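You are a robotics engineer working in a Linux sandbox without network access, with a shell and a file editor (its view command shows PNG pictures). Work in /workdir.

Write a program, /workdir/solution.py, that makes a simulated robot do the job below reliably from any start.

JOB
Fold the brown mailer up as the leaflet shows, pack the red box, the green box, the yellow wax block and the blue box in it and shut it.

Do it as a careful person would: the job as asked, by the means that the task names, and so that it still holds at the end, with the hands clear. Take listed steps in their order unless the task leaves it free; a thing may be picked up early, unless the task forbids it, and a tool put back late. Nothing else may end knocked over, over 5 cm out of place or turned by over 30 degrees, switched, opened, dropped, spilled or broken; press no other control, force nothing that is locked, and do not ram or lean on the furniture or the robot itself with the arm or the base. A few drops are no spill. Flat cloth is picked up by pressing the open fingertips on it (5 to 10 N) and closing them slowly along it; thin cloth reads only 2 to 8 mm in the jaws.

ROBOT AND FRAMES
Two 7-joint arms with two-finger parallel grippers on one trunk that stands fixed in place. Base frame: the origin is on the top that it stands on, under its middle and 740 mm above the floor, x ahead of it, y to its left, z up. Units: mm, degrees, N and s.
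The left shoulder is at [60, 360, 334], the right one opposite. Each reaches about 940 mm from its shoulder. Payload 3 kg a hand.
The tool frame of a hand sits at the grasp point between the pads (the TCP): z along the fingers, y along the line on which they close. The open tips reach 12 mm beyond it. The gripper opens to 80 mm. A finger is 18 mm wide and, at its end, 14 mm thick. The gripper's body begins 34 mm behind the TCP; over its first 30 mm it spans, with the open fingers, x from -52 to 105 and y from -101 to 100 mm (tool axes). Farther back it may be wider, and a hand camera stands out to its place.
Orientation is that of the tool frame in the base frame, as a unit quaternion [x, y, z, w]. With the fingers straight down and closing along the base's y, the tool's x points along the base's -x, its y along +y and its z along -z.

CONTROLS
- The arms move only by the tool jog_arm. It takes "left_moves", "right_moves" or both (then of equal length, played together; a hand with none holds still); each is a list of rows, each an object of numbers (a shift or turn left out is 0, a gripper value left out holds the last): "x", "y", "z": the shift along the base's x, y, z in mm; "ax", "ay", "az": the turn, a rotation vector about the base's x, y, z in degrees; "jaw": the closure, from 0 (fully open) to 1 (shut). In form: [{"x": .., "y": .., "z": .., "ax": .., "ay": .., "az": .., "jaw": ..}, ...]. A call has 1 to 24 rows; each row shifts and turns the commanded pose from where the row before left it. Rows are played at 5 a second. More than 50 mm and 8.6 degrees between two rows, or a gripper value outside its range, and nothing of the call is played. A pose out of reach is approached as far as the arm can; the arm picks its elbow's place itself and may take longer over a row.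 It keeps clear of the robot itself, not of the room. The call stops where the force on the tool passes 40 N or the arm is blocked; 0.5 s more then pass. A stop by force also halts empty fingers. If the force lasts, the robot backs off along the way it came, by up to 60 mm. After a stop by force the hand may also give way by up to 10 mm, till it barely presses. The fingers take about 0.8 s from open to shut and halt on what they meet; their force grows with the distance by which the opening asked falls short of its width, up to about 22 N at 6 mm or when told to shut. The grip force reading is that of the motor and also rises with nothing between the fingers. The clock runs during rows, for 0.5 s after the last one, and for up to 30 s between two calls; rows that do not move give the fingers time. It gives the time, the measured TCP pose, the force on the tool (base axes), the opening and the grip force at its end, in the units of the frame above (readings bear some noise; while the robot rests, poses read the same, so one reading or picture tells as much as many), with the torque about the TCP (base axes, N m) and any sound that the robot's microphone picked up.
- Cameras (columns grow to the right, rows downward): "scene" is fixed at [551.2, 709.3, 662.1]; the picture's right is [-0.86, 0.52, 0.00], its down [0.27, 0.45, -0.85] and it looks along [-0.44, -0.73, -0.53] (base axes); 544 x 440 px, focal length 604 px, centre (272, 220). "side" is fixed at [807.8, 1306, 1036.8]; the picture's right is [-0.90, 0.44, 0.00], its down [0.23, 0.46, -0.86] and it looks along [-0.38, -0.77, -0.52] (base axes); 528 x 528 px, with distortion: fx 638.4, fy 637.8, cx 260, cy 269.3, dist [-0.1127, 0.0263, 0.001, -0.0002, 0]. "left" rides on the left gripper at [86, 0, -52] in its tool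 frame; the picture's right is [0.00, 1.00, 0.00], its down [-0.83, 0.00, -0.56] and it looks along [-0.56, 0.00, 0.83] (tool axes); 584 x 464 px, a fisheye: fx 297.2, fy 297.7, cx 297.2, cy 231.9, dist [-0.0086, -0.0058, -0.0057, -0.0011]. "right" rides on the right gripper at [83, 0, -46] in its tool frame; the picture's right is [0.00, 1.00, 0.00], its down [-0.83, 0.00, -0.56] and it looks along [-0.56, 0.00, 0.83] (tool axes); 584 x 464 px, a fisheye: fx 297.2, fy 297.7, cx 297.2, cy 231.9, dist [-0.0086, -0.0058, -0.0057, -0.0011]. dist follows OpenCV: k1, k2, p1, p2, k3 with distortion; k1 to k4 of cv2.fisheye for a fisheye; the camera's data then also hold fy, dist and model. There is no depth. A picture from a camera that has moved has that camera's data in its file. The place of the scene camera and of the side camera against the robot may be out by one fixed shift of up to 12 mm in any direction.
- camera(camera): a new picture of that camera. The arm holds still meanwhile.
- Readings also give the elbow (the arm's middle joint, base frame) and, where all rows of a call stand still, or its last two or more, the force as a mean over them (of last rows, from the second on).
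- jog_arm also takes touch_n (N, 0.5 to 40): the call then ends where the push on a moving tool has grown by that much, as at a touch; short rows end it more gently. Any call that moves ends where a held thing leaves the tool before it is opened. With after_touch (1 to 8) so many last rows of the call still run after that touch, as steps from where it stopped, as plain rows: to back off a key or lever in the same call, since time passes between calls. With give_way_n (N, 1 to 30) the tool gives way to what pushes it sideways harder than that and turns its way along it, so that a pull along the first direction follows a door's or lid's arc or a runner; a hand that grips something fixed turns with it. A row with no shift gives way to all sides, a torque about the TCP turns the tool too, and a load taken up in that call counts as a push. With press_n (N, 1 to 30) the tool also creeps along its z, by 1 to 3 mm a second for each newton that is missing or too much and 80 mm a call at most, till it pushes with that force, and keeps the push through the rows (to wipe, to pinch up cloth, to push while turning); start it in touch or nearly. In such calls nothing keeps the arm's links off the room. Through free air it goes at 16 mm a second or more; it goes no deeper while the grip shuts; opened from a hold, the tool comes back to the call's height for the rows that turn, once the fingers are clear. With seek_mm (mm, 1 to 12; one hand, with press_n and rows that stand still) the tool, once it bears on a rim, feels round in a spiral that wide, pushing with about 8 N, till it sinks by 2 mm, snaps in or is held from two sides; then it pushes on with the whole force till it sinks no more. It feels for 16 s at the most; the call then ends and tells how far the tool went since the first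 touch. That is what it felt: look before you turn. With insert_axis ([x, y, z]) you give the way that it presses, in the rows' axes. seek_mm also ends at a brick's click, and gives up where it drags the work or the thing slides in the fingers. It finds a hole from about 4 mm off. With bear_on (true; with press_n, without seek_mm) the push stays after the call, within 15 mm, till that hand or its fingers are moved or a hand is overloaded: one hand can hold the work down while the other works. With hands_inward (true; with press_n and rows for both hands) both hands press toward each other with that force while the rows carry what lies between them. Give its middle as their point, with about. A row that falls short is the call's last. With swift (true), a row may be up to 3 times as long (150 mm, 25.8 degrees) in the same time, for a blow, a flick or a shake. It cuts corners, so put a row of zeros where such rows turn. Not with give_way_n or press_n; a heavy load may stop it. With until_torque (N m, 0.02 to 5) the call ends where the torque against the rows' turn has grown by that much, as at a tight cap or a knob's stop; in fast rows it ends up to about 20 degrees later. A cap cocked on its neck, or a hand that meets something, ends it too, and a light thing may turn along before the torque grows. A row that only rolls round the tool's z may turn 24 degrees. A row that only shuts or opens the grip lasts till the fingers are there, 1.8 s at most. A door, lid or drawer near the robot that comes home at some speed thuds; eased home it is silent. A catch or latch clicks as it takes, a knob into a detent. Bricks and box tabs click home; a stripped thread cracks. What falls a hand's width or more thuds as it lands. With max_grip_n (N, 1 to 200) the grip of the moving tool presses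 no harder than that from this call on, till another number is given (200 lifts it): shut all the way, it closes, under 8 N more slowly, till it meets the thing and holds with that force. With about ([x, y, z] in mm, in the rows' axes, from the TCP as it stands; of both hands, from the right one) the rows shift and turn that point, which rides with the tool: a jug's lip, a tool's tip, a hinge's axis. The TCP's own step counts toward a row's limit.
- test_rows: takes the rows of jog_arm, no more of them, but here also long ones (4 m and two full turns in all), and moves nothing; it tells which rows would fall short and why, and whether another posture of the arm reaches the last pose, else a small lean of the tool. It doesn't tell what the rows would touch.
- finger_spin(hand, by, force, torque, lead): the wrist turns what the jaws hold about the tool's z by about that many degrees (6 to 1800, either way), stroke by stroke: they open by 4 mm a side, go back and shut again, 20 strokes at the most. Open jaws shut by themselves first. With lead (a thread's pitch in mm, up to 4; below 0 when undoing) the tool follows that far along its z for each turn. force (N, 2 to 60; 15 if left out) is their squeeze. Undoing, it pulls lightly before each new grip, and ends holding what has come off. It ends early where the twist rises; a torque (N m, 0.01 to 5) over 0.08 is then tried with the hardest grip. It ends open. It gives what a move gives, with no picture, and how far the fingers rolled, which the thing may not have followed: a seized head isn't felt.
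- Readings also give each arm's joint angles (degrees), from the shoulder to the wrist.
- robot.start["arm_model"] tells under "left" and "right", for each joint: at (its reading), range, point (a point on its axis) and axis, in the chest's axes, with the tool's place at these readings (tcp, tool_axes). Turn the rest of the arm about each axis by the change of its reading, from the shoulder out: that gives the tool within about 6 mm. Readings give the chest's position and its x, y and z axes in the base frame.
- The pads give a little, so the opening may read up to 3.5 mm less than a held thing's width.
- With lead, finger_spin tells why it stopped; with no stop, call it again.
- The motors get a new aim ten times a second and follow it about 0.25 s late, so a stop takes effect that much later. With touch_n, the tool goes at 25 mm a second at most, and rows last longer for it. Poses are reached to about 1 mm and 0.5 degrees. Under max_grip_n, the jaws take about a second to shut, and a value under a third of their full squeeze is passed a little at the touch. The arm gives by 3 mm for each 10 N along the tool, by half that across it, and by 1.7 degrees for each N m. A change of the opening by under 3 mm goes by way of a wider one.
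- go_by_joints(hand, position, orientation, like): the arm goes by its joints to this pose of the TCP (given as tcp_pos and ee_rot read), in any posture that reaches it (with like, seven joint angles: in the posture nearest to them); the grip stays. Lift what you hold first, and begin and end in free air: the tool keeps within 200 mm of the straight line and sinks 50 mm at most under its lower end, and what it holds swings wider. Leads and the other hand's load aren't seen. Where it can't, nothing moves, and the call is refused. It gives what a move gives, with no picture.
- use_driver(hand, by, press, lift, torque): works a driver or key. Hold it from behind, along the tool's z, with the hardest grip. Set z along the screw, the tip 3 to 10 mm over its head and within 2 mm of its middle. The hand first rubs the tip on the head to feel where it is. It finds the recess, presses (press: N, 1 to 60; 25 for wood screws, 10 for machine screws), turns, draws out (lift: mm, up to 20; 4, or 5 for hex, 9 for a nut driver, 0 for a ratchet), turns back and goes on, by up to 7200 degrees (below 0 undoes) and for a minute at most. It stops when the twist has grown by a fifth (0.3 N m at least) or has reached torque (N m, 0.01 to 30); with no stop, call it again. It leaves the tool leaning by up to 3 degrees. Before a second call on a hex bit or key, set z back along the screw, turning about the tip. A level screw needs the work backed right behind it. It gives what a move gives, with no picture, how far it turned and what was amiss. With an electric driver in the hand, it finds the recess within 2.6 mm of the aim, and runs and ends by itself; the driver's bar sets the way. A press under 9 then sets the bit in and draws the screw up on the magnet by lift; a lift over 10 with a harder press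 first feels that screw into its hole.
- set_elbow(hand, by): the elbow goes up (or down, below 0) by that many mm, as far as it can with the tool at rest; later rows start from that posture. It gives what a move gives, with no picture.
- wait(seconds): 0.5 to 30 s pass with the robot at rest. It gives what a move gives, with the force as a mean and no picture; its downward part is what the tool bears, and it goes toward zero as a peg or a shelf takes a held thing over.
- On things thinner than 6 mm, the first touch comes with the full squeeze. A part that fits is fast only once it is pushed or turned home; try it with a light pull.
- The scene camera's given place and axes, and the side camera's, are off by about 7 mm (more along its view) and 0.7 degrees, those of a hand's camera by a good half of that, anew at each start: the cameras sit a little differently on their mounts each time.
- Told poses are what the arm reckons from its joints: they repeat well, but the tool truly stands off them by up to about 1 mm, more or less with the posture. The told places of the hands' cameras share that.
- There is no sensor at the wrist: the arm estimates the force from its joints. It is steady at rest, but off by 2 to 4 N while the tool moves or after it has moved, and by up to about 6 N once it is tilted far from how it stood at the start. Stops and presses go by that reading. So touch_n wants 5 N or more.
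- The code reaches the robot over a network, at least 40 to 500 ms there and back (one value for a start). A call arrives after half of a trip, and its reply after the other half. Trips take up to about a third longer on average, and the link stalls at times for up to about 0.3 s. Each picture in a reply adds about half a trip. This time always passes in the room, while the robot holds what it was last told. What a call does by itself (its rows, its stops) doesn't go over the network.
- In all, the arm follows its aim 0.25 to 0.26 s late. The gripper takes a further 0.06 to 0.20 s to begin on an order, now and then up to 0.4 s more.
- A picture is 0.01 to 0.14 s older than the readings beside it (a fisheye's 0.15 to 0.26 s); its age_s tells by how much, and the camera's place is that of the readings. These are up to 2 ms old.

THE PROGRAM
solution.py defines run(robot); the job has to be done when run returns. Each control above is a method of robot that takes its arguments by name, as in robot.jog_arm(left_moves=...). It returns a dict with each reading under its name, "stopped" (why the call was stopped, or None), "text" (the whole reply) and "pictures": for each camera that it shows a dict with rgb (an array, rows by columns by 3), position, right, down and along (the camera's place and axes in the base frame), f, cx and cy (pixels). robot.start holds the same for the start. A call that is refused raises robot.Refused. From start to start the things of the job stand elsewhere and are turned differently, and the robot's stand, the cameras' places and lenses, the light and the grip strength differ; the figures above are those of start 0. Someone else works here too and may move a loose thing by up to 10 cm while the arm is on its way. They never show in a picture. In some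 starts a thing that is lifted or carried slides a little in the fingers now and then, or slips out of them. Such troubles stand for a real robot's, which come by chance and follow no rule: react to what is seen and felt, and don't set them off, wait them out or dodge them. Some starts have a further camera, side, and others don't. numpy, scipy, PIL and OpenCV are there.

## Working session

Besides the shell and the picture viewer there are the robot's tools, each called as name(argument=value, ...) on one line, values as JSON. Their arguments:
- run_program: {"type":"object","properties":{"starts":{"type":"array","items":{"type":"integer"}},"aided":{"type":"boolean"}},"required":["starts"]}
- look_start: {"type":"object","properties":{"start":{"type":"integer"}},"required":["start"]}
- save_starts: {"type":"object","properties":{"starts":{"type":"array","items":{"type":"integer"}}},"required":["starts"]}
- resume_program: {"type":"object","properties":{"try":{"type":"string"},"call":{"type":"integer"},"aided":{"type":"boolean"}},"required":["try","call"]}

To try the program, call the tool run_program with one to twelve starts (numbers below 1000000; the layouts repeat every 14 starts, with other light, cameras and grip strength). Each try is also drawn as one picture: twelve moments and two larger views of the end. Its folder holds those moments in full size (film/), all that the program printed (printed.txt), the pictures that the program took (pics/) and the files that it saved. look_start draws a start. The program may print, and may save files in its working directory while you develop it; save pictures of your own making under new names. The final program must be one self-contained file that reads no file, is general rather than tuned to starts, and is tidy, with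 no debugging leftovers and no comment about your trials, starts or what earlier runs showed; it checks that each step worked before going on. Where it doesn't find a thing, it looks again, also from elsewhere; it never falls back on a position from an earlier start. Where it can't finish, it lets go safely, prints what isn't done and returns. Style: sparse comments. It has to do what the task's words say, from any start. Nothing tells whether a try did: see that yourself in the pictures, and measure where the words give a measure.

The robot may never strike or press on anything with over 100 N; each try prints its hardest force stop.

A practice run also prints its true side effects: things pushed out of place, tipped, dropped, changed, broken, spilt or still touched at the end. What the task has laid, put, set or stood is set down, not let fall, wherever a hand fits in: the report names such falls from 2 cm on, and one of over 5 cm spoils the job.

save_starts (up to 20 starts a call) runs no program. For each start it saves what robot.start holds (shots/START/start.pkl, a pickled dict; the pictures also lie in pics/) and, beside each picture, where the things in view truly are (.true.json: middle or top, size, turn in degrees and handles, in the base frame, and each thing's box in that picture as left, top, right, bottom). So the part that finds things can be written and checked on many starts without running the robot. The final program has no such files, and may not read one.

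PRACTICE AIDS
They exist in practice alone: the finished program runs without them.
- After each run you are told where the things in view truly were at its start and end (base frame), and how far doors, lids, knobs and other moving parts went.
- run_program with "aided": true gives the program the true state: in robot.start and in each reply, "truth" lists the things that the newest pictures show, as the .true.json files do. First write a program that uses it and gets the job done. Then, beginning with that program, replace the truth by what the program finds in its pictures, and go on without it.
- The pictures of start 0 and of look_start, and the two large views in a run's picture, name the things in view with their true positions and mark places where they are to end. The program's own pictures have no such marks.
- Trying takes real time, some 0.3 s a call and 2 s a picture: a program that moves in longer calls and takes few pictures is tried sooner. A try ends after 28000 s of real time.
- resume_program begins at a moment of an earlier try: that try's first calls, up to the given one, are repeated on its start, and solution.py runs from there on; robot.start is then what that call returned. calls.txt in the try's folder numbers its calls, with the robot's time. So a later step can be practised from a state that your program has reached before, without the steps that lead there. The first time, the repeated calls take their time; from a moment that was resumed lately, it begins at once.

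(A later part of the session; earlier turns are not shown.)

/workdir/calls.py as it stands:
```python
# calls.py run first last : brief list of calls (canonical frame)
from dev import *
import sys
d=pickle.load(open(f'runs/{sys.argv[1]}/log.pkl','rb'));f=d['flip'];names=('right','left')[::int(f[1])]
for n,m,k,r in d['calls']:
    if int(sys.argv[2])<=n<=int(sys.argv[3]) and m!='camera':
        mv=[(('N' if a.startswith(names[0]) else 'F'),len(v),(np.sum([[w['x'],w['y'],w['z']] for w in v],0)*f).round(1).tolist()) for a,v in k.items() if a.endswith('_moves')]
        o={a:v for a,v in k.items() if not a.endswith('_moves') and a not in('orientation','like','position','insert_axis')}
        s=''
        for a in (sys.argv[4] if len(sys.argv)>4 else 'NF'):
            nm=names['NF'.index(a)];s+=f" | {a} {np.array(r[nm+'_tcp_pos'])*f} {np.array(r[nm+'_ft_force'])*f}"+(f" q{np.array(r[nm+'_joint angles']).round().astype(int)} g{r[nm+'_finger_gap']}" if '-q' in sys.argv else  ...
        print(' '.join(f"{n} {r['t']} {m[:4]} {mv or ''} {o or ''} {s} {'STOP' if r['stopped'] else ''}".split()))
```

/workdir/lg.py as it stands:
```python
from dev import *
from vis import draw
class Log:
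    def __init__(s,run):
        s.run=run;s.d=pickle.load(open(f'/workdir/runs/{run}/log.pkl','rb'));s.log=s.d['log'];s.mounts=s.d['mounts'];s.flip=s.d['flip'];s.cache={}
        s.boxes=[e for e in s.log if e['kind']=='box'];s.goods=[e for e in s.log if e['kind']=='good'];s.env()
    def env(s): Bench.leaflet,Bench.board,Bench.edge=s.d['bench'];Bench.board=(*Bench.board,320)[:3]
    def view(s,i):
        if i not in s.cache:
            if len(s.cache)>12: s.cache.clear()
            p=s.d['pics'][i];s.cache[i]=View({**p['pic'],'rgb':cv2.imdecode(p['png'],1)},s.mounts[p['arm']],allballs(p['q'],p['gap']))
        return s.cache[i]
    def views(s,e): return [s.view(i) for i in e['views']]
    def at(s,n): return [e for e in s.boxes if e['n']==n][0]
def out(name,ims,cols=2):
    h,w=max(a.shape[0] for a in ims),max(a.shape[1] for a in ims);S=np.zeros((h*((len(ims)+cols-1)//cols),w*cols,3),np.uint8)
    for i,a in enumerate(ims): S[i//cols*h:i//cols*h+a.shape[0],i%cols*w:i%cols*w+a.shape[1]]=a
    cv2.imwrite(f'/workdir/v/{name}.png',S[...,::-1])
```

```bash
cd /workdir && cat sight.py; cat dev.py s_dev.py
```

```text
from model import *


# ---------------------------------------------------------------- seeing

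WAYS = 12
SAGS = {"front": 12, "back": 18, "lid": 9, "tuck": 15, ("wing", 1): 15, ("wing", -1): 15}


def blurred(image, by):
    if by > 3:
        return cv2.pyrUp(blurred(cv2.pyrDown(image), np.sqrt(by ** 2 - 2) / 2), dstsize=image.shape[::-1])
    return cv2.GaussianBlur(image, (0, 0), by)


class View:
    """A hand camera's picture, with its edges by direction and the parts of it that the robot hides."""

    def __init__(self, picture, mount, balls):
        self.picture, self.mount, self.rgb = picture, mount, picture["rgb"]
        self.size = vec(*self.rgb.shape[1::-1])
        self.focal, self.centre = vec(picture["f"], picture.get("fy", picture["f"])), vec(picture["cx"], picture["cy"])
        self.angles = np.linspace(0, 1.25, 200)
        if picture.get("model") == "fisheye":
            self.radii = self.angles * np.polyval([*picture["dist"][::-1], 1], self.angles ** 2)
        else:
            self.radii = np.tan(self.angles)
        self.mounted()
        self.find_edges()
        columns, rows = np.meshgrid(*(np.arange(2, n + 2, 4) for n in self.size))
        c, r = balls[0] - self.eye, balls[1] + 5
        c, r = (a[np.linalg.norm(c, axis=1) > r + 25] for a in (c, r))
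        rays = self.rays(np.stack([columns, rows], -1))
        along = rays.astype(np.float32) @ c.T.astype(np.float32)
        hit = along > np.sqrt((c ** 2).sum(1) - r ** 2)
        self.depth = np.where(hit, along - r / 2, 1e4).min(-1) * (rays @ self.axes[:, 2] > cos(58))
        self.depth[[0, -1]] = self.depth[:, [0, -1]] = 0

    def mounted(self):
        """Applies the mount's error: a shift and a turn in the camera's own axes."""
        axes = np.array([self.picture[k] for k in ("right", "down", "along")]).T
        self.eye = self.picture["position"] + axes @ self.mount[:3]
        self.axes = axes @ Rot.from_rotvec(self.mount[3:], degrees=True).as_matrix()

    def find_edges(self):
        shade = np.log(cv2.GaussianBlur(self.rgb.astype(np.float32), (0, 0), 0.7) + 25)
        gx, gy = (cv2.Sobel(shade, -1, *d, scale=1 / 8) for d in ((1, 0), (0, 1)))
        slopes = []
        for a in np.arange(WAYS) * 180 / WAYS:
            x, y = np.meshgrid(np.arange(-5, 6), np.arange(-5, 6))
            line = np.exp(-((x * cos(a) + y * sin(a)) / 0.6) ** 2 - ((y * cos(a) - x * sin(a)) / 3.5) ** 2)
            slope = cv2.filter2D(gx * float(cos(a)) + gy * float(sin(a)), -1, line / line.sum())
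            slopes.append(np.sqrt((slope ** 2).mean(-1)))
        self.slopes = np.array(slopes)
        sure = self.slopes ** 2 / (self.slopes ** 2 + 0.022 ** 2) * (self.slopes / (self.slopes.max(0) + 1e-6)) ** 3
        self.evidence = np.array([[(blurred(s, blur) - blurred(s, 2 * blur + 4)) * (0.8 + blur / 2) for s in sure]
                                  for blur in (1, 2, 4, 8)], np.float16)

    def project(self, points):
        p = (points - self.eye) @ self.axes
        r = np.hypot(p[..., 0], p[..., 1]) + 1e-9
        scale = np.interp(np.arctan2(r, p[..., 2]), self.angles, self.radii, right=9) / r
        return self.centre + self.focal * p[..., :2] * scale[..., None]

    def rays(self, pixels):
        p = (pixels - self.centre) / self.focal
        angle = np.interp(np.linalg.norm(p, axis=-1), self.radii, self.angles)[..., None]
        return np.concatenate([unit(p) * np.sin(angle), np.cos(angle)], -1) @ self.axes.T

    def cells(self, pixels):
        column, row = np.moveaxis(np.clip(pixels + 0.5, 0, self.size - 1).astype(int), -1, 0)
        return row, column

    def shows(self, points):
        row, column = self.cells(self.project(points))
        return np.linalg.norm(points - self.eye, axis=-1) < self.depth[row // 4, column // 4]

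    def lines(self, points, tangents):
        """Pixels, normals, direction classes and weights of short pieces of edge."""
        pixels = self.project(points)
        along = self.project(points + tangents) - pixels
        normals = unit(along[..., ::-1] * (1, -1))
        way = np.round(np.arctan2(normals[..., 1], normals[..., 0]) * WAYS / np.pi).astype(int) % WAYS
        return pixels, normals, way, np.minimum(np.linalg.norm(along, axis=-1), 1) * self.shows(points)

    def scale(self, points):
        return self.focal[0] / np.linalg.norm(points - self.eye, axis=-1)

    def match(self, points, tangents, slack):
        """For each piece of edge, how well the picture bears it out within so many mm, and its weight."""
        pixels, _, way, weight = self.lines(points, tangents)
        level = np.digitize(slack * self.scale(points), (1.4, 2.8, 5.6))
        return self.evidence[(level, way, *self.cells(pixels))], weight

    def snap(self, points, tangents, slack):
        """The nearest strong edge across each piece: its pixel, normal and weight."""
        pixels, normals, way, weight = self.lines(points, tangents)
        scale = np.minimum(self.scale(points), 3)
        span = slack * np.maximum(scale, 1)[:, None]
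        offsets = np.arange(-2 * span.max() - 1, 2 * span.max() + 1.1, 0.5)
        x, y = np.moveaxis(pixels[:, None] + offsets[:, None] * normals[:, None], -1, 0)
        y = np.clip(y, 2, self.size[1] - 3) + way[:, None] * self.size[1]
        slope = cv2.remap(self.slopes.reshape(-1, self.rgb.shape[1]), x.astype(np.float32), y.astype(np.float32), cv2.INTER_CUBIC)
        left, middle, right = slope[:, :-2], slope[:, 1:-1], slope[:, 2:]
        merit = ((middle > left) & (middle >= right)) * middle ** 2 / (middle ** 2 + 0.025 ** 2)
        merit = merit * np.exp(-0.5 * (offsets[1:-1] / span) ** 2)
        best = np.arange(len(points)), merit.argmax(1)
        offset = offsets[1:-1][best[1]] + 0.25 * (right - left)[best] / np.maximum((2 * middle - left - right)[best], 1e-4)
        return pixels + np.clip(offset, offsets[0], offsets[-1])[:, None] * normals, normals, weight * merit[best] / (0.8 + 0.2 * scale ** 2)

    @cached_property
    def colours(self):
        """Masks by colour, judged against the bench's wood."""
        r, g, b = np.moveaxis(np.log(cv2.GaussianBlur(self.rgb.astype(np.float32), (0, 0), 1) + 6), -1, 0)
        bench = np.mgrid[-60:300:8, -420:280:8, 0:1].reshape(3, -1).T
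        wood = self.cells(self.project(bench[self.shows(bench)]))
        red, yellow, bright = (c - (np.median(c[wood]) if len(wood[0]) > 50 else np.median(c)) for c in (r - g, g - b, g))
        return {"red": (red > 0.22) & (yellow < 0.1), "green": (red < -0.3) & (yellow > -0.36),
                "blue": (yellow < -0.52) & (red > -0.9), "yellow": (yellow > 0.27) & (np.abs(red) < 0.2),
                "white": (yellow < -0.17) & (np.abs(red + 0.12) < 0.15) & (bright > 0.2)}

    def coloured(self, colour, points):
        return self.colours[colour][self.cells(self.project(points))] & self.shows(points)


PANEL_MAP = np.full((460, 500), -1, np.int32)
for k, panel in enumerate(PANELS.values()):
    cv2.fillPoly(PANEL_MAP, [np.round(np.add(panel[3], (250, 140))).astype(np.int32)], k)


def panel_at(points):
    u, v = np.moveaxis(np.clip(points[..., :2] + (250.5, 140.5), 0, (499, 459)).astype(int), -1, 0)
    return PANEL_MAP[v, u]


def blank_edges():
    """Short pieces of the blank's cuts, creases and slots: panel, hinged panel, point, tangent and the cut's normal."""
    rings, pieces = [np.array(panel[3], np.float32) for panel in PANELS.values()], []
    for k, (name, ring) in enumerate(zip(PANELS, rings)):
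        for a, b in zip(ring, np.roll(ring, -1, 0)):
            n, t = max(1, round(np.linalg.norm(b - a) / 9)), unit(b - a)
            out = vec(t[1], -t[0])
            for p in a + np.outer((np.arange(n) + 0.5) / n, b - a):
                beside = [j for j, other in enumerate(rings) if cv2.pointPolygonTest(other, tuple(p + 0.7 * out), False) > 0]
                if beside:
                    pieces += [(k, max(k, *beside), *(p - inset * out), w, *t, 0, 0, 0, 0)
                               for inset, w in ((0, -CARD / 2), (2, CARD / 2)) if w < 0 or name[0] != "rim"]
                elif name != "front" or abs(p[0]) > 12:
                    pieces += [(k, 0, *p, w, *t, 0, *out, 0) for w in (CARD / 2, -CARD / 2)]
    pieces += [(0, 0, s * u, e * v, CARD / 2, 0, 1, 0, 0, 0, 0)
               for s in (1, -1) for e in (1, -1) for u in (94.5, 99) for v in (24, 30, 37, 43)]
    pieces = np.array(pieces)
    return *pieces[:, :2].T.astype(int), pieces[:, 2:5], pieces[:, 5:8], pieces[:, 8:]


EDGE_PANEL, EDGE_HINGE, EDGE_POINT, EDGE_TANGENT, EDGE_CUT = blank_edges()


def edges(box, eye=None, panels=PANELS):
    """The mailer's pieces of edge as points and tangents, and how well each should show from the eye."""
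    R, t = map(np.array, zip(*box.frames().values()))
    points, tangents = (np.einsum("nij,nj->ni", R[EDGE_PANEL], a) for a in (EDGE_POINT, EDGE_TANGENT))
    points += t[EDGE_PANEL]
    if eye is None:
        return points, tangents, None
    eyes, ends = (eye - t)[:, None] @ R, (points - t[:, None]) @ R
    sight = unit(eyes[EDGE_PANEL, 0] - EDGE_POINT)
    facing = (sight[:, 2] * EDGE_POINT[:, 2] > 0) | ((sight * EDGE_CUT).sum(1) > 0.3)
    f = eyes[..., 2] / (eyes[..., 2] - ends[..., 2] + 1e-9)
    each = np.arange(len(R))[:, None]
    hidden = ((panel_at(eyes + f[..., None] * (ends - eyes)) == each) & (each != EDGE_PANEL) & (f > 0) & (f < 1)).any(0)
    sharp = np.clip(np.abs([90, *list(box.angles.values())[1:]]) / 30, 0.25, 1)
    return points, tangents, sharp[EDGE_HINGE] * (facing & ~hidden & np.array([name in panels for name in PANELS])[EDGE_PANEL])


def matches(box, views, slack, panels=PANELS):
    found = []
    for view in views:
        points, tangents, due = edges(box, view.eye, panels)
        match, weight = view.match(points[due > 0], tangents[due > 0], slack)
        found.append((match, weight * due[due > 0]))
    return np.concatenate(found, 1)


def score(box, views, slack):
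    match, weight = matches(box, views, slack)
    return (match - 0.1) @ weight


def support(box, views, panels=PANELS):
    """How much of these panels' edges should show, and the share of that which does."""
    match, weight = matches(box, views, 1, panels)
    return weight.sum(), (match > 0.1) @ weight / (weight.sum() + 1e-6)


def sag(box, name):
    """How far the panel may have bent unnoticed."""
    return SAGS.get(name, 3) if box.cloud([name])[:, 2].max() > 5 else 0


def refine(box, views, doubts=(), slacks=(3, 2, 1.5, 1, 1), mounts=()):
    """Draws the mailer's place and bends, and the given camera mounts, onto the pictures' edges."""
    names = list(PANELS)[1:]
    start = np.r_[box.place, [box.angles[name] for name in names], np.zeros(6 * len(mounts))]
    spread = np.r_[20, 20, 8, [3 if name in doubts else 0.05 + sag(box, name) / 12 for name in names],
                   [2.5, 2.5, 6, 0.35, 0.35, 0.35] * len(mounts)]
    x = np.concatenate([start[:3 + len(names)], *mounts])

    def built(x):
        for mount, values in zip(mounts, x[3 + len(names):].reshape(-1, 6)):
            mount[:] = values
        for view in views if mounts else ():
            view.mounted()
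        return Mailer(*x[:3], zip(names, x[3:]))

    def misses(x):
        points = edges(built(x))[0]
        return np.concatenate([((view.project(points[seen]) - pixels) * normals).sum(1) * np.sqrt(due * weight) / 2
                               for view, seen, due, pixels, normals, weight in marks] + [(x - start) / spread])

    for slack in slacks:
        marks = []
        for view in views:
            points, tangents, due = edges(built(x), view.eye)
            seen = (due > 0) & view.shows(points)
            if seen.any():
                marks.append((view, seen, due[seen], *view.snap(points[seen], tangents[seen], slack)))
        miss = misses(x)
        J = np.array([misses(x + step) - miss for step in 0.01 * np.eye(len(x))]).T / 0.01
        x = x - np.linalg.solve(J.T @ J, J.T @ miss)
    return built(x)


def search(box, views, reach, swing, panels):
    """The likeliest places of these panels within so many mm and degrees of where they are."""
    shifts = np.mgrid[-reach:reach + 1:7.0, -reach:reach + 1:7.0, 0:1].reshape(3, -1).T
    found = []
    for a in np.arange(-swing, swing + 1, 3.0):
        total = 0
        for view in views:
            points, tangents, due = edges(box.put(box.place + (0, 0, a)), view.eye, panels)
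            seen = np.flatnonzero(due > 0.5)[::3 + swing // 90]
            match, weight = view.match(points[seen] + shifts[:, None], tangents[seen], 4)
            total = total + ((match - 0.03) * weight).sum(1)
        for _ in range(2):
            found.append((total.max(), box.place + shifts[total.argmax()] + (0, 0, a)))
            total[np.abs(shifts - shifts[total.argmax()]).max(1) < 15] = -99
    return [box.put(place) for _, place in sorted(found, key=lambda option: -option[0])[:2 + reach // 40]]


def recognise(guess, views, doubts=(), reach=42, swing=12, least=0.58):
    """The mailer as the pictures show it, or None; the doubted panels may be bent any way."""
    def merit(box, slack=1):
        off = [(box.angles[name] - guess.angles[name]) / (7 if name in doubts else 2.5) for name in PANELS]
        return score(box, views, slack) - np.log1p(np.square(off + [np.linalg.norm((box.place - guess.place) / (4, 4, 2))])).sum()

    def rebent(box):
        for name in (name for name in PANELS if name in doubts or sag(guess, name) > 3):
            now, child = box.angles[name], {"back": "lid", "lid": "tuck"}.get(name)
            steps = np.arange(-SAGS.get(name, 0), SAGS.get(name, 0) + 1, 3)
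            bends = np.arange(0 if PANELS[name][0] == "floor" else -18, 106, 3) if name in doubts else now + steps
            options = [box] + [box.bent({name: bend}) for bend in bends]
            options += [box.bent({name: now + by, child: box.angles[child] - k * by}).put((*box.at(0, ahead * by, 0)[:2], box.place[2]))
                        for by in steps for k, ahead in ((1, 0), (1.6, 0), (1, 2.15 if name == "lid" else 1.1)) if child]
            box = max(options, key=partial(merit, slack=2))
        return refine(box, views, doubts)

    def steady(name):
        return name is None or name not in (*doubts, "lid") and steady(PANELS[name][0])

    options = [guess] + search(guess, views, reach, swing, PANELS)
    if reach > 100 and any(guess.angles.values()):
        options += search(guess, views, reach, swing, list(filter(steady, PANELS)))
    options = sorted((refine(option, views, doubts) for option in options), key=merit, reverse=True)
    box = options[0]
    while options:
        box = max(box, rebent(options[0]), key=merit)
        due, share = support(box, views)
        options = [option for option in options if np.abs(option.place - options[0].place).max() > 4 and share < 0.7]
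    return box if due > 40 and share > least else None


class Block:
    """A box that lies level."""

    def __init__(self, size, middle, yaw):
        self.size, self.middle, self.yaw = vec(*size), vec(*middle), yaw

    def outline(self, eye):
        """Points and tangents of the edges that face the eye, points on its top, and points just beside it."""
        R, half, axes = turn(2, self.yaw), self.size / 2, np.eye(3)
        eye, pieces, beside = (eye - self.middle) @ R, [], []
        for i, j, k in ((0, 1, 2), (1, 0, 2), (2, 0, 1)):
            for a, b in itertools.product((1, -1), repeat=2):
                line = np.outer(np.arange(4 - half[i], half[i] - 2, 6), axes[i]) + half * (a * axes[j] + b * axes[k])
                facing = int(a * eye[j] > half[j]) + int(b * eye[k] > half[k])
                pieces += [(*p, *axes[i]) for p in line if facing]
                beside += [p + 7 * a * axes[j] for p in line if facing == 1 and k == 2]
        top = [half * (x, y, 1) for x in np.linspace(-0.9, 0.9, 9) for y in (-0.85, -0.3, 0.3, 0.85)]
        points, top, beside = (self.middle + np.array(a)[:, :3] @ R.T for a in (pieces, top, beside))
        return points, np.array(pieces)[:, 3:] @ R.T, top, beside

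    def fit(self, view, colour, shifts=np.zeros((1, 3)), slack=0.7):
        """How well the picture's edges and colours bear it out at each of the shifts."""
        points, tangents, top, beside = self.outline(view.eye)
        match, weight = view.match(points + shifts[:, None], tangents, slack)
        merit = (match * weight).sum(1) / (weight.sum(1) + 0.15 * len(points))
        if colour:
            merit += (view.coloured(colour, top + shifts[:, None]).mean(1)
                      - 2 * view.coloured(colour, beside + shifts[:, None]).mean(1)) / 2
        return merit

    def refined(self, view):
        x = start = np.r_[self.middle, self.yaw]
        for span in (3, 2, 1.5, 1, 1):
            points, tangents = Block(self.size, x[:3], x[3]).outline(view.eye)[:2]
            pixels, normals, weight = view.snap(points, tangents, span)
            moves = [0, *np.eye(3), np.radians(np.cross(UP, points - x[:3]))]
            miss, *J = (((view.project(points + move) - pixels) * normals).sum(1) * np.sqrt(weight) / 2 for move in moves)
            prior = 1 / vec(20, 20, 0.3, 10)
            J, miss = np.r_[(J - miss).T, np.diag(prior)], np.r_[miss, prior * (x - start)]
            x = x - np.linalg.solve(J.T @ J, J.T @ miss)
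        return Block(self.size, x[:3], x[3])


def best_block(view, guesses, reach, colour=None):
    """The block that fits best within reach of the guesses, turned any way, and how well it fits."""
    shifts, found = np.mgrid[-reach:reach:4.0, -reach:reach:4.0, 0:1].reshape(3, -1).T, []
    for (size, middle), yaw in itertools.product(guesses, range(0, 180, 6)):
        merit = Block(size, middle, yaw).fit(view, colour, shifts, 2)
        found.append((merit.max(), Block(size, middle + shifts[merit.argmax()], yaw)))
    blocks = [block.refined(view) for _, block in sorted(found, key=lambda option: -option[0])[:6]]
    return max(((block.fit(view, colour)[0] + (block.middle - block.size / 2)[2] / 400, block) for block in blocks), key=lambda option: option[0])


def find_good(view, name):
    """The thing of that name, lying flat or on its long side on the board or the bench, if it shows."""
    colour, (length, width, height), found = name.split()[0], GOODS[name], [(0.4, None)]
    mask = view.colours[colour] & (cv2.resize(view.depth, view.rgb.shape[1::-1], interpolation=cv2.INTER_NEAREST) > 1e3)
    mask = cv2.morphologyEx(mask.astype(np.uint8), cv2.MORPH_CLOSE, np.ones((5, 5)))
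    for contour in cv2.findContours(cv2.morphologyEx(mask, cv2.MORPH_OPEN, np.ones((3, 3))), cv2.RETR_EXTERNAL, cv2.CHAIN_APPROX_SIMPLE)[0]:
        rays = view.rays(cv2.convexHull(contour)[:, 0].astype(float))
        if rays[:, 2].max() > -0.35:
            continue
        ring = view.eye + rays * (20 - view.eye[2]) / rays[:, 2:]
        (x, y), sides, _ = cv2.minAreaRect(ring[:, :2].astype(np.float32))
        if 0.15 < np.prod(sides) / (length * width) < 3 and abs(y) < 340 and x < Bench.edge:
            guesses = [(size, vec(x, y, z + size[2] / 2)) for size in ((length, width, height), (length, height, width))
                       for z in (CARD / 2, BOARD[2])]
            found.append(best_block(view, guesses, 20, colour))
    return max(found, key=lambda option: option[0])


def survey_leaflet(views):
    """Finds the foot of the leaflet, if that stands ahead."""
    points = np.moveaxis(np.mgrid[250:520:2, -450:300:2, 0:1][..., 0], 0, -1)
    white = np.any([view.coloured("white", points) for view in views], 0).astype(np.uint8)
    Bench.edge = 700.0
    for contour in cv2.findContours(cv2.morphologyEx(white, cv2.MORPH_CLOSE, np.ones((5, 5))), cv2.RETR_EXTERNAL, cv2.CHAIN_APPROX_SIMPLE)[0]:
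        ring = points[tuple(cv2.approxPolyDP(cv2.convexHull(contour), 3, True)[:, 0, ::-1].T)]
        for a, b in zip(ring, np.roll(ring, -1, 0)):
            x, y, _ = (a + b) / 2
            if abs(b[1] - a[1]) > 330 and np.cross(b - a, ring.mean(0) - a)[2] * (b[1] - a[1]) < 0:
                Bench.leaflet = x, y, np.degrees(np.arctan((a[0] - b[0]) / (b[1] - a[1])))
                return True
    return False


def survey_edge(views):
    """Finds the bench's edge ahead, in pictures taken from over the bench."""
    points = np.moveaxis(np.mgrid[260:380:1.0, -450:60:6, 0:1][..., 0], 0, -1)
    merit = sum(np.multiply(*view.match(points, vec(0, 1, 0), 1)).sum(1) for view in views)
    if merit.max() < 60:
        raise Failed("neither the leaflet nor the bench's edge is seen ahead")
    Bench.edge = points[merit.argmax(), 0, 0]


def survey_board(view, goods):
    """Finds the edge of the board under the goods."""
    middles = [block.middle for block in goods.values() if block]
    if middles:
        merit, board = best_block(view, [(BOARD, vec(*np.median(middles, 0)[:2], BOARD[2] / 2))], 60)
        if merit > 0.2 and abs(wrap(board.yaw, 180)) < 30:
            yaw = wrap(board.yaw, 180)
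            (x, y, _), slope = board.middle + turn(2, yaw) @ (board.size * FLIP / 2), np.tan(np.radians(yaw))
            Bench.board = y - slope * x, slope, x + 8
import job
from job import *
import time,os,pickle,json,glob,sight
np.set_printoptions(precision=1,suppress=True,linewidth=200)
TN={'front wall':'front','back wall':'back','lid':'lid','tuck flap':'tuck'}
SN={'front ear':'front ear','back ear':'back ear','outer wall':'outer','wall top':'rim','inner wall':'inner','lid wing':'wing'}
def key(n,mirror):
    n=n[13:]
    if n in TN: return TN[n]
    s,r=n.split(' ',1);return SN[r],(1 if s=='right' else -1)*(-1 if mirror else 1)
def short(k): return k if isinstance(k,str) else (k[0][0]+'e' if 'ear' in k[0] else k[0])+'+-'[k[1]<0]
def angs(a): return ' '.join(f'{short(k)}={v:.0f}' for k,v in a.items() if abs(v)>1.5)
OUT=None
def note(*a):
    global OUT
    OUT=OUT or open('notes.txt','a');print(*a,file=OUT,flush=True)
class Spy:
    def __init__(s,r): s._r=r;s.start=r.start;s.Refused=r.Refused;s.things={};s.n=0;s.last=r.start;s.take(r.start);s.calls=[]
    def take(s,r):
        T=r.get('truth')
        if T is not None: s.things.update({t['name']:t for t in (T['things'] if isinstance(T,dict) else T)})
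    def __getattr__(s,m):
        def f(**k):
            s.n+=1
            try: r=getattr(s._r,m)(**k)
            except s.Refused as e: note('  !refused',s.n,m,str(e)[:200],*[np.round(k[x]) for x in ('position','like') if x in k]);raise
            s.take(r)
            s.calls.append((s.n,m,k,{a:b for a,b in r.items() if a not in('pictures','truth')}))
            ex=[l.split('; the commanded')[0].replace(' (the readings are from after the stop)','').replace('the force on the tool passed its limit','force')[:170] for l in r['text'].split('\n') if l and not l.startswith(('t:','left_','right_','left joints','right joints','chest','stops so','taken')) and 'as was asked' not in l]
            if ex: note('  !',s.n,m,ex)
            return r
        return f
def bl(arm,q,g=80):
    c,r,_=body(arm,np.array(q,float)[None],g);return c[0],r
def allballs(q,gap):
    b=[bl(a,q[a],gap[a]) for a in (0,1)]+[(TRUNK_BALLS[:,:3],TRUNK_BALLS[:,3])]
    return tuple(np.concatenate(x) for x in zip(*b))
ROWS={0:(179,-.01),1:(145,.03),2:(210,-.18),3:(196,-.06),4:(212,-.05),5:(154,.13),6:(165,.11),7:(197,.03),8:(187,-.06),9:(205,-.12),10:(188,-.06),11:(184,.14),12:(198,-.16),13:(188,0)}
PLACES={0:(142,-195,87),2:(174,-150,71),3:(184,-149,98),5:(155,-180,72),6:(192,-155,100),7:(155,-145,81),8:(127,-164,81),9:(174,-145,95),10:(200,-164,100),11:(178,-129,61),13:(128,-183,80),1:(134,-179,-99),4:(50,-169,-96),12:(42,-193,-88)}
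def setenv(L):
    Bench.leaflet={1:(449,-158,1),4:(418,-56,-11),12:(415,-135,14.4)}.get(L,(900,0,0));B=np.mean([true_things(L)[n]['centre'][0] for n in GOODS]);Bench.board=(ROWS[L][0]-76,ROWS[L][1],B+158+75*ROWS[L][1]);Bench.edge=700 if L in(1,4,12) else 303
def true_things(st):
    d={}
    for f in glob.glob(f'/workdir/shots/{st%14}/pics/*.true.json')+glob.glob(f'/workdir/shots/{st%14+14}/pics/*.true.json'):
        T=json.load(open(f));T=T['things'] if isinstance(T,dict) else T
        d.update({t['name']:t for t in T})
    return d
def true_block(t,flip): return Block(t['size'],vec(*t['centre'])*flip,(t['yaw']*flip[1])%180)
class D(Job):
    """use: what is taken from the truth ('box', 'goods')"""
    def __init__(s,robot,use=('box','goods'),check=False):
        r=Spy(robot);s.aided=bool(r.things) or 'left_tcp_pos' not in r.start or not r.start.get('pictures')
        if 'left_tcp_pos' not in r.start: r.start=r.wait(seconds=.5)
        super().__init__(r);s.use=use;s.log=[];s.pics=[];s.cam='side';s.shown={};s.check=check
        s.start=int(os.getcwd().split('start')[1].split('_')[0].split('/')[0])
        job.recognise=s.recognise;job.find_good=s.find_good
        w=s.arms.wait
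        def wait(t):
            w(t)
            if t>1.5: s.say('  held',s.true());s.show(0);s.show(1)
        s.arms.wait=wait
    def true(s):
        A=s.arms
        try: A.robot.camera(camera=s.cam)
        except A.robot.Refused: s.cam='scene';A.robot.camera(camera=s.cam)
        T=A.robot.things;mir=A.flip[1]<0
        if not T: return s.box
        t=T['brown mailer'];ref=s.box.place[2] if s.box else 0
        a={key(n,mir):t['now'] for n,t in T.items() if 'now' in t and 'mailer' in n}
        m=Mailer(t['centre'][0],t['centre'][1]*A.flip[1],wrap((180-t['yaw'] if mir else t['yaw'])-ref)+ref,a);m.tilt=t['tilt']
        return m
    def say(s,tag,m):
        ch={k:v for k,v in m.angles.items() if abs(v-s.shown.get(k,0))>1.5};s.shown.update(ch)
        note(f'#{s.arms.robot.n} t{s.arms.reading["t"]:.0f}',tag,m.place,f'tilt{m.tilt}' if getattr(m,'tilt',0) else '',' '.join(f'{short(k)}={v:.0f}' for k,v in ch.items()))
    def show(s,arm):
        A=s.arms;p=A.pose(arm)[0]
        if p[2]<260: note('      ','NF'[arm],s.box.local(p),'err',p-A.aim[arm][0],'F',A.force(arm),'q',A.joints(arm).round().astype(int),'gap',A.gap(arm))
    def views(s,*arms):
        V=super().views(*arms);A=s.arms
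        for k,(v,a) in enumerate(zip(V,arms or (0,1))):
            v.id=len(s.pics);s.pics.append(dict(arm=a,n=A.robot.n-len(V)+k+1,name=A.names[a],pic={k:x for k,x in v.picture.items() if k!='rgb'},png=cv2.imencode('.png',v.rgb)[1],q=[A.joints(a) for a in (0,1)],gap=[A.gap(a) for a in (0,1)],pose=[A.pose(a) for a in (0,1)]))
        return V
    def recognise(s,guess,views,doubts=(),reach=42,swing=12,**k):
        import inspect
        tag='/'.join(f.function for f in inspect.stack()[1:6] if f.function not in('look','achieve','work','run','confirm','<module>','go_on'))
        t=s.true();s.say(tag,t);t0=time.process_time()
        s.log.append(dict(kind='box',tag=tag,n=s.arms.robot.n,guess=guess,views=[v.id for v in views],doubts=doubts,reach=reach,swing=swing,true=t,k=k))
        if 'box' in s.use and swing<180 and not s.check: return t
        b=sight.recognise(guess,views,doubts,reach,swing,**k)
        if b is None: note('    saw NONE')
        elif s.arms.robot.things: 
            d=np.r_[b.place[:2]-t.place[:2],wrap(b.place[2]-t.place[2])];da=angs({k:b.angles[k]-t.angles[k] for k in PANELS if abs(b.angles[k]-t.angles[k])>(4 if isinstance(k,str) else 9) and not (k[0] in('rim','inner','front ear','back ear') and t.angles['outer',k[1]]>80)});su=support(b,views)[1]
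            if np.abs(d*(1,1,2)).max()>2.2 or da or su<.68: note('    saw',d,da,round(su,2))
        else: s.say('    saw',b)
        return t if 'box' in s.use and swing<180 else b
    def find_good(s,view,name,*a,**k):
        T=s.arms.robot.things;t=true_block(T[name],s.arms.flip) if name in T else None
        s.log.append(dict(kind='good',n=s.arms.robot.n,name=name,view=view.id,true=T.get(name),box=s.box,a=a,k=k))
        if t: note('    good',name,t.middle,s.box.local(t.middle),T[name]['yaw'],T[name]['tilt'])
        if 'goods' in s.use: return 1,t
        m,b=sight.find_good(view,name,*a,**k)
        note('    saw',round(m,2),b and ((b.middle-t.middle,round(wrap(b.yaw-t.yaw,180),1)) if t else b.middle))
        return m,b
    def achieve(s,name,*a):
        note('==',name,s.arms.robot.n);super().achieve(name,*a)
        if 'survey' in name: note('bench',Bench.leaflet,Bench.board,Bench.edge,s.box.place,*s.mounts)
        s.save()
    def withdraw(s):
        import sys;note('WITHDRAW',sys.exc_info()[1]);super().withdraw()
    states={}
    def save(s):
        A=s.arms
        s.states[A.robot.n]=pickle.dumps(dict(box=s.box,goods=s.goods,mounts=s.mounts,grips=s.grips,aim=A.aim,pressing=A.pressing,flip=A.flip,names=A.names,bench=(Bench.leaflet,Bench.board,Bench.edge),things=A.robot.things))
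        pickle.dump(dict(log=s.log,pics=s.pics,calls=A.robot.calls,mounts=s.mounts,flip=A.flip,states=s.states,bench=(Bench.leaflet,Bench.board,Bench.edge)),open('log.pkl','wb'))
    def restore(s,run,n):
        d=pickle.loads(pickle.load(open(f'/workdir/runs/{run}/log.pkl','rb'))['states'][n]);A=s.arms
        s.box,s.goods,s.mounts,s.grips,A.aim,A.pressing,A.flip,A.names,(Bench.leaflet,Bench.board,Bench.edge),A.robot.things=d.values();A.robot.n+=n;s.packing_place=s.box.place if abs(s.box.place[2]+86)<25 and s.box.angles['inner',1]>50 else None;Bench.board=(*Bench.board,320)[:3]
    def go_on(s,first,last=99):
        steps=s.steps()
        if Bench.edge>400 and steps[0][1]==s.front_wall or Bench.edge<400 and steps[0][1]!=s.front_wall: steps[:2]=steps[1::-1]
        try:
            for st in steps[first:last]: s.achieve(*st)
        except Failed as e: print('FAILED',e)
        finally: s.save()
import sys;sys.path.insert(0,'/workdir')
from dev import *
def run(robot):
    j=D(robot,use=())
    try: j.work()
    finally: j.save()
```

```bash
cd /workdir && cat ed.py mock.py ma.sh n.sh; ./n.sh 074_start18 | grep -v "^ [NF] " | cut -c1-200 | tail -50
```

```text
def sub(f,a,b):
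    s=open(f).read();assert s.count(a)==1,(f,s.count(a),a);open(f,'w').write(s.replace(a,b))
def block(f,a,b,new):
    s=open(f).read();assert s.count(a)==1,(f,s.count(a),a);i=s.index(a);j=s.index(b,i+1) if b else len(s);open(f,'w').write(s[:i]+new+s[j:])
"""kinematics-only stand-in for the robot (canonical frame): python3 mock.py LAYOUT [-v]"""
from dev import *
import sys,core,strokes
bl=obstacle
VERB='-v' in sys.argv
class Mock:
    class Refused(Exception): pass
    def __init__(s,q=None):
        s.q=[np.array(a,float) for a in (q or ([9,13,4,110,-1,57,14],[5,3,1,122,0,55,6]))];s.g=[80,80];s.t=0;s.n=0;s.held=2.;s.start=s.r()
    def r(s,stop=None):
        d={'stopped':stop,'text':'click','t':round(s.t,1)}
        for a,n in enumerate(('right','left')):
            p,R=tool_pose(a,s.q[a]);d.update({n+'_tcp_pos':p,n+'_ee_rot':Rot.from_matrix(R).as_quat(),n+'_joint angles':s.q[a],n+'_finger_gap':max(s.g[a],s.held),n+'_ft_force':np.zeros(3)})
        return d
    def wait(s,seconds): s.t+=seconds;s.n+=1;return s.r()
    def go_by_joints(s,hand,position,orientation,like): s.q[hand=='left']=np.array(like);s.t+=3;s.n+=1;return s.r()
    def jog_arm(s,left_moves=None,right_moves=None,touch_n=None,**k):
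        if left_moves and right_moves:
            for l,r in zip(left_moves,right_moves): s.jog_arm(left_moves=[l]);s.jog_arm(right_moves=[r]);s.n-=2;s.t-=1.8
            s.n+=1;return s.r()
        s.n+=1;s.t+=.8;a=int(left_moves is not None);rows=left_moves or right_moves;p,R=tool_pose(a,s.q[a]);low=99;sl=99
        assert len(rows)<=24
        if touch_n: rows=rows[:len(rows)//2]
        for r in rows:
            assert np.linalg.norm([r['x'],r['y'],r['z']])<=50 and np.linalg.norm([r['ax'],r['ay'],r['az']])<=8.6
            p=p+vec(r['x'],r['y'],r['z']);R=Rot.from_rotvec([r['ax'],r['ay'],r['az']],degrees=True).as_matrix()@R
            q,ok=solve(a,p,R,s.q[a][None],20);s.q[a]=q[0];s.g[a]=80*(1-r['jaw']);s.t+=.2
            if not ok[0]: print('  MOCK unreachable',s.n,'NF'[a],p,q[0].round());break
            c=clearance(a,q,s.g[a],bl(1-a,s.q[1-a],s.g[1-a]))[0]
            if c<low: low=c;w=why(a,q[0],s.g[a],bl(1-a,s.q[1-a],s.g[1-a]))
            sl=min(sl,np.minimum(q-LOW,HIGH-q).min())
        if (low<3 or sl<1.) and not (p[1]>130 and w['leaf']<=low+1) and s.n>2: print('  MOCK tight',s.n,'NF'[a],round(low),round(sl),p,s.q[a].round(),{k:int(v) for k,v in w.items() if v<12})
        return s.r('as was asked' if touch_n else None)
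class M(Job):
    def views(s,*arms): s.arms.wait(.5);return [None]
    def note_goods(s,views,names=GOODS):
        for n in names: s.goods[n]=Block(GOODS[n],s.box.at(0,0,13),0) if n in s.packed else true_block(true_things(s.L)[n],FLIP if s.L in(1,4,12) else np.ones(3))
    packed=set()
    def check_held(s,name): s.packed.add(name)
    def drag(s,goal):
        super().drag(goal);s.box=s.box.put(s.box.place+(goal-s.box.place)*(.9,.9,0))
    def steer(s,goal,handle,*a):
        was=s.box.place;super().steer(goal,handle,*a)
        if handle=='tuck': d=s.box.place-was;s.box=s.box.put(s.box.place-(*(unit(d[:2])*min(20,np.linalg.norm(d[:2]))),np.clip(d[2],-6,6)));print('  steered',s.box.place)
    def survey(s):
        s.arms.together([[(vec(*p[:2], 410), R, g), (vec(420, y, 410), R, g)] for (p, R, g), y in zip(s.arms.aim, (-220, 220))], speed=200);s.overview(340)
        s.box=Mailer(*PLACES[s.L]);setenv(s.L);s.note_goods([]);s.stand_by(NEAR)
    k=0
    def achieve(s,name,action,doubts):
        s.k+=1
        if f'-{s.k}' in sys.argv: sys.exit()
        t=time.time();print('==',name,s.arms.reading['t'],s.arms.robot.n);action()
        if time.time()-t>8: print('   took',round(time.time()-t))
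_ap=Arms.approach
def _lap(s,arm,*paths,sweeping=False):
    k=_ap(s,arm,*paths,sweeping=sweeping);w=_p(arm,paths[k],s.balls(1-arm),None if sweeping else s.things,s.joints(arm))
    if w[0][0]<7: print('  plan','NF'[arm],k,paths[k][-1][0],round(w[0][0]))
    return k
Arms.approach=_lap
job.recognise=lambda guess,*a,**k:guess
def why(arm,q,gap,others=None):
    c,r,link=body(arm,q[None],gap);x,y,z=c[0].T;inner=link<=1
    return dict(trunk=gap_between(c[:,link>=2],r[link>=2],TRUNK_BALLS[:,:3],TRUNK_BALLS[:,3])[0].round(),self=gap_between(c[:,link>=4],r[link>=4],c[:,inner],r[inner])[0].round(),
      other=gap_between(c,r+8*(link<6),*others)[0].round() if others else 99,leaf=(Bench.room(c[0])-r+5).min().round(),slack=np.minimum(q-LOW,HIGH-q).min().round())
_p=core.postures
def _lp(arm,path,others=None,things=None,hint=None):
    w=_p(arm,path,others,things,hint)
    if hint is None: return w
    if not w: print('  MOCK plan','NF'[arm],path[-1][0],"none") if VERB else 0;return w
    r,t=w[0];ws=[why(arm,q,path[-1][2],others) for q in t];m={k:(int(min(x[k] for x in ws)),int(np.argmin([x[k] for x in ws]))) for k in ws[0]}
    if VERB: print('  MOCK plan','NF'[arm],path[-1][0].round(),'room',round(r),t[0].round().astype(int),t[-1].round().astype(int),len(t),{k:v for k,v in m.items() if v[0]<(6 if k=='slack' else 20)})
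    return w
core.postures=_lp
_r=core.route
def _lr(*a):
    t=time.time();w=_r(*a)
    if w is None or time.time()-t>3 or len(w)>3 or VERB and len(w)>1: print('  MOCK route',w and len(w),a[6:],round(time.time()-t,1),clearance(a[0],np.array([a[1],a[2]]),*a[3:6]))
    return w
core.route=_lr
_b=Station.best
def cardwhy(b):
    P=b.cloud();S=P[P[:,2]>6];o={'bench':Bench.room(P).min(),'com':Bench.edge-25-P[:,0].mean()}
    if len(S): o['feet']=gap_between(S,np.full(len(S),5),FEET[:,:3],FEET[:,3])
    return {k:int(v) for k,v in o.items() if v<12}
def diag(s,place):
    print('  diag',place,[cardwhy(b.put(place)) for b in s.boxes]);box=s.boxes[0].put(place);things=cKDTree(box.cloud()) if len(s.boxes)==1 else None
    for scene in s.scenes:
        others=None
        for arm,path in scene:
            w=_p(arm,box.path(path),others,things)
            if not w: print('    ','NF'[arm],'none');continue
            r,t=w[0];ws=[why(arm,q,path[-1][2],others) for q in t];m={k:(int(min(x[k] for x in ws)),int(np.argmin([x[k] for x in ws]))) for k in ws[0]}
            print('    ','NF'[arm],'room',round(r),t[0].round().astype(int),t[-1].round().astype(int),len(t),{k:v for k,v in m.items() if v[0]<(6 if k=='slack' else 15)})
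            others=bl(arm,t[-1],3)
def _lb(s,*a):
    if '-d' in sys.argv and s.room(a[0])<14: diag(s,a[0])
    t=time.time();r=_b(s,*a)
    if '-d' in sys.argv and r[1]<10: diag(s,r[0])
    print('  station',r[0],round(r[1],1),f'{time.time()-t:.0f}s');return r
Station.best=_lb
_w=Mailer.way
def _lw(s,goal,h):
    w=_w(s,goal,h);r=[round(s.put(p).room()) for p in w]
    if min(r)<6: print('  way',[(p.round().tolist(),x) for p,x in zip(w,r) if x<6])
    return w
Mailer.way=_lw
if __name__=='__main__':
    j=M(Mock());j.L=int(sys.argv[1]);j.work();print(j.arms.reading['t'],j.arms.robot.n)
def from_state(run,n,box=None):
    L=pickle.load(open(f'/workdir/runs/{run}/log.pkl','rb'));d=pickle.loads(L['states'][max(k for k in L['states'] if k<=n)])
    r=[c[3] for c in L['calls'] if c[0]<=n and 'left_joint angles' in c[3]][-1]
    m=Mock([r[a+'_joint angles'] for a in d['names']]);m.g=[r[a+'_finger_gap'] for a in d['names']];m.start=m.r()
    j=M(m);j.L=int(run.split('start')[1])%14;j.box,j.goods=d['box'],d['goods'];Bench.leaflet,Bench.board,Bench.edge=d['bench'];Bench.board=(*Bench.board,320)[:3]
    if n in L['states']: j.grips=d['grips']
    else: j.box=[e['true'] for e in L['log'] if e['kind']=='box' and e['n']<=n][-1]
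    return j
export OMP_NUM_THREADS=1; mkdir -p mk
echo ${@:-0 1 2 3 4 5 6 7 8 9 10 11 12 13} | tr ' ' '\n' | xargs -P2 -I{} sh -c 'python3 mock.py {} > mk/{}.txt 2>&1'
for L in ${@:-0 1 2 3 4 5 6 7 8 9 10 11 12 13}; do echo "--L$L"; python3 - <<EE
import re
o='';k=0
for l in open('mk/$L.txt'):
    if l.startswith('=='): k+=1
    elif l.startswith('  station'): o+=f' {k}:'+','.join(re.findall(r'-?\d+',l.split(']')[0]))+'/'+l.split(']')[1].split()[0]
    elif 'took' not in l: o+=f'\n  {k} '+' '.join(l.split())[:150]+'\n'
print(o.replace('\n\n','\n').rstrip())
EE
done
grep -v "^    good" /workdir/runs/$1/notes.txt | tr -s ' ' | sed 's/np.float64//g; s/out of reach, approached as far as the arm can//' | cut -c1-170
#291 t666 held [ 209. -120. 93.] front=144 fe+=-22 fe-=-20
#297 t672 front_wall [ 209. -120. 93.] front=86 fe+=-10 fe-=-7
 saw [ 1.9 0.3 -0.5] 0.66
== folding a pair of ears in 297
#306 t690 pinch/steer/bring [ 210. -118. 93.] 
#312 t701 steer/bring/present/ears [ 281. -166. 75.] tilt6 front=89 back=61
 saw NONE
#313 t701 steer/bring/present/ears [ 281. -166. 75.] tilt6 
 saw NONE
WITHDRAW the mailer isn't seen where it should be
#333 t742 find_mailer [ 281. -165. 75.] front=86 back=64 lid=-14
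 saw [ 0.1 -0.9 -0.6] lid=4 0.87
#338 t778 pinch/steer/bring [ 281. -165. 75.] 
 saw [ 1.1 0.2 -0.6] lid=4 0.82
#344 t788 steer/bring/present/ears [ 280. -163. 76.] 
 saw [ 1.6 -0. -0.5] lid=4 0.78
#349 t793 steer/bring/present/ears [ 280. -163. 76.] 
 saw [ 1.6 0. -0.4] lid=4 0.79
#354 t799 steer/bring/present/ears [ 280. -163. 76.] 
#359 t805 steer/bring/present/ears [ 280. -163. 76.] 
#364 t810 steer/bring/present/ears [ 281. -163. 76.] 
#369 t816 steer/bring/present/ears [ 280. -163. 76.] 
#374 t822 steer/bring/present/ears [ 280. -163. 76.] 
#379 t828 steer/bring/present/ears [ 280. -163. 76.] 
#384 t834 steer/bring/present/ears [ 280. -163. 76.] 
WITHDRAW the mailer doesn't slide into place
#404 t863 find_mailer [ 281. -164. 75.] 
#410 t900 pinch/steer/bring [ 281. -163. 75.] 
#416 t910 steer/bring/present/ears [ 281. -164. 76.] 
#421 t916 steer/bring/present/ears [ 281. -164. 76.] 
#426 t922 steer/bring/present/ears [ 281. -164. 76.] 
#431 t927 steer/bring/present/ears [ 280. -164. 76.] 
#436 t933 steer/bring/present/ears [ 280. -164. 76.] 
#441 t939 steer/bring/present/ears [ 280. -164. 76.] 
#446 t945 steer/bring/present/ears [ 280. -164. 76.] 
#451 t950 steer/bring/present/ears [ 280. -164. 76.] 
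#456 t956 steer/bring/present/ears [ 280. -164. 76.] 
WITHDRAW the mailer doesn't slide into place
#476 t986 find_mailer [ 280. -163. 75.] 
#482 t1024 pinch/steer/bring [ 280. -163. 75.] 
#488 t1034 steer/bring/present/ears [ 281. -164. 75.] 
#493 t1040 steer/bring/present/ears [ 281. -164. 75.] 
#498 t1046 steer/bring/present/ears [ 281. -164. 75.] 
#503 t1051 steer/bring/present/ears [ 281. -164. 75.] 
#508 t1057 steer/bring/present/ears [ 281. -164. 75.] 
#513 t1063 steer/bring/present/ears [ 281. -164. 75.] 
#518 t1069 steer/bring/present/ears [ 281. -164. 75.] 
#523 t1075 steer/bring/present/ears [ 281. -164. 75.] 
#528 t1080 steer/bring/present/ears [ 281. -164. 75.] 
WITHDRAW None
```

```bash
cd /workdir && ./n.sh 074_start18 | grep -v "^ [NF] " | cut -c1-160 | sed -n 1,75p; python3 calls.py 074_start18 304 312 N -q | cut -c1-260; cat sp.py; ls runs/074_start18 runs/074_start18/film
```

```text
== surveying the bench 0
#11 t21 survey [ 50. 169. -84.] 
 saw NONE
#12 t21 survey [ 50. 169. -84.] 
 saw 0.65 (array([ 1.3, -1.1, -0. ]), (0.8))
 saw 0.71 (array([ 3. , -0.7, -0. ]), (0.0))
 saw 0.82 (array([ 1. , -1.2, -0. ]), (1.4))
 saw 0.77 (array([ 2.5, -1. , -0. ]), (0.3))
 saw 0.43 (array([ 16.2, -13.7, 0. ]), (-1.0))
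 saw 0.68 (array([ -7.5, -0.2, -10.5]), (-0.2))
 saw 0.46 (array([-476.1, -207.5, -4.5]), (2.0))
 saw 0.72 (array([ -4.9, -0.3, -10.5]), (-0.2))
bench ((426.0), (-61.0), (-11.14700652592191)) ((137.46072476816914), (-0.0483303003168954), (260.9810637512073)) 700.0 [ 52.2 -169.5 -96. ] [-0.8 1.3 -3.6 0.2 
== raising the back wall 38
#43 t110 approach/drag/bring [ 50. -169. -96.] 
 saw [ 2.7 -0.6 -0.2] 0.78
#52 t126 drag/bring/start_lid/back_wall [ 75. -115. -95.] 
 saw [2.6 0.2 0.3] 0.83
#57 t132 approach/drag/bring [ 75. -115. -95.] 
 saw [2.8 0.3 0.4] 0.83
#65 t142 drag/bring/start_lid/back_wall [ 70. -112. -94.] 
 saw [ 2.3 -0.7 -0.5] 0.84
#70 t152 approach/hold/start_lid [ 70. -112. -94.] 
 ! 83 jog_arm ['stopped in row 4 (right hand): force at 40 N']
#90 t209 held [ 66. -114. -94.] back=37 lid=34 tuck=5
#96 t214 start_lid/back_wall [ 66. -114. -94.] back=12 lid=12 tuck=1
#103 t227 approach/drag/bring [ 66. -114. -94.] 
#112 t244 drag/bring/raise_lid/back_wall [ 126. -149. -93.] 
#118 t252 approach/hold/raise_lid [ 126. -149. -93.] 
#128 t288 held [ 126. -149. -93.] back=63 lid=35
#134 t293 raise_lid/back_wall [ 126. -149. -93.] back=27 lid=15
#142 t309 approach/drag/bring [ 126. -149. -93.] 
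#151 t325 drag/bring/back_wall [ 186. -156. -93.] 
#157 t333 approach/hold/back_wall [ 186. -156. -93.] 
#167 t362 held [ 186. -157. -93.] tilt1 back=80 lid=30
#172 t394 held [ 185. -158. -93.] back=135 lid=-35
#180 t407 back_wall [ 185. -158. -93.] back=74 lid=-12
 saw [-0.1 -0.4 -0.3] lid=5 tuck=-5 0.64
== raising the front wall 180
#189 t448 pinch/steer/swing_round [ 185. -158. -93.] 
#198 t469 steer/swing_round/bring/front_wall [ 191. -113. 26.] 
 saw [ 1.1 -1.9 0.2] lid=4 tuck=-5 0.78
#203 t480 pinch/steer/swing_round [ 191. -113. 26.] 
#211 t497 steer/swing_round/bring/front_wall [ 225. -122. 96.] back=77
WITHDRAW the right arm finds no free way
#232 t531 find_mailer [ 226. -120. 96.] 
#238 t558 approach/drag/bring [ 227. -119. 96.] 
#246 t570 drag/bring/front_wall [ 214. -119. 94.] back=78
#251 t577 approach/hold/front_wall [ 214. -119. 94.] 
#267 t612 held [ 210. -120. 93.] front=3
#272 t615 front_wall [ 211. -120. 93.] 
 saw [ 1.5 -0.1 0.2] back=-4 0.79
#282 t636 held [ 209. -120. 93.] front=50 back=80
#287 t639 front_wall [ 209. -120. 93.] front=24
 saw [ 2. -0.4 -0.1] back=-5 0.73
#291 t666 held [ 209. -120. 93.] front=144 fe+=-22 fe-=-20
#297 t672 front_wall [ 209. -120. 93.] front=86 fe+=-10 fe-=-7
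 saw [ 1.9 0.3 -0.5] 0.66
== folding a pair of ears in 297
#306 t690 pinch/steer/bring [ 210. -118. 93.] 
#312 t701 steer/bring/present/ears [ 281. -166. 75.] tilt6 front=89 back=61
 saw NONE
#313 t701 steer/bring/present/ears [ 281. -166. 75.] tilt6 
 saw NONE
WITHDRAW the mailer isn't seen where it should be
#333 t742 find_mailer [ 281. -165. 75.] front=86 back=64 lid=-14
 saw [ 0.1 -0.9 -0.6] lid=4 0.87
#338 t778 pinch/steer/bring [ 281. -165. 75.] 
 saw [ 1.1 0.2 -0.6] lid=4 0.82
#344 t788 steer/bring/present/ears [ 280. -163. 76.] 
 saw [ 1.6 -0. -0.5] lid=4 0.78
#349 t793 steer/bring/present/ears [ 280. -163. 76.] 
 saw [ 1.6 0. -0.4] lid=4 0.79
#354 t799 steer/bring/present/ears [ 280. -163. 76.] 
#359 t805 steer/bring/present/ears [ 280. -163. 76.] 
307 697.0 jog_ [('N', 9, [1.7, 2.5, -60.1])] | N [ 280.6 -184.2 50.1] [-1.2 -0.5 -0.6] q[-18 11 60 172 47 0 -97] g2.9
308 699.3 jog_ [('N', 7, [48.9, -68.0, 0.0])] | N [ 329.7 -251.3 49.9] [-1.8 6. 2.6] q[ -26 9 51 170 41 5 -103] g6.4
309 700.6 wait {'seconds': 0.5} | N [ 329.6 -251.8 50. ] [-3.3 5.4 2. ] q[ -26 9 51 170 41 5 -103] g6.4
"""python3 sp.py RUN n.. [-h] : the fixed camera's picture taken at (or after) these calls, cropped round the mailer; -h adds the hand views"""
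from lg import *
import sys
run=sys.argv[1];L=Log(run);ims=[]
F=sorted(f for f in glob.glob(f'runs/{run}/pics/*_s*.png') if not f.split('/')[-1].startswith('000'));F.sort(key=lambda f:int(f.split('/')[-1].split('_')[0]))
C=[c[0] for c in L.d['calls'] if c[1]=='camera' and c[2]['camera'] in('side','scene')]
assert len(F)==len(C),(len(F),len(C))
for n in [int(a) for a in sys.argv[2:] if a.isdigit()]:
    f=F[np.searchsorted(C,n)];c=json.load(open(f[:-3]+'json'));im=cv2.imread(f)[...,::-1]
    e=min(L.boxes,key=lambda e:abs(e['n']-n));p=e['true'].at(0,20,70)*L.flip-c['position'];z=p@c['along'];x,y=c['cx']+c['f']*(p@c['right'])/z,c['cy']+c['f']*(p@c['down'])/z;r=c['f']*290/z
    ims.append(cv2.warpAffine(np.ascontiguousarray(im),np.array([[250/r,0,250-x*250/r],[0,250/r,200-y*250/r]]),(500,400),flags=cv2.INTER_CUBIC))
    if '-h' in sys.argv: ims+=[draw(v,e['true'],500/584,False) for v in L.views(e)[-2:]]
out('s',ims,min(3,len(ims)))
runs/074_start18:
calls.txt
film
film.png
log.pkl
notes.txt
pics
printed.txt
solution.py

runs/074_start18/film:
00_0s.png
01_35s.png
02_81s.png
03_116s.png
04_170s.png
05_223s.png
06_321s.png
07_437s.png
08_617s.png
09_777s.png
10_1021s.png
11_1090s.png
```

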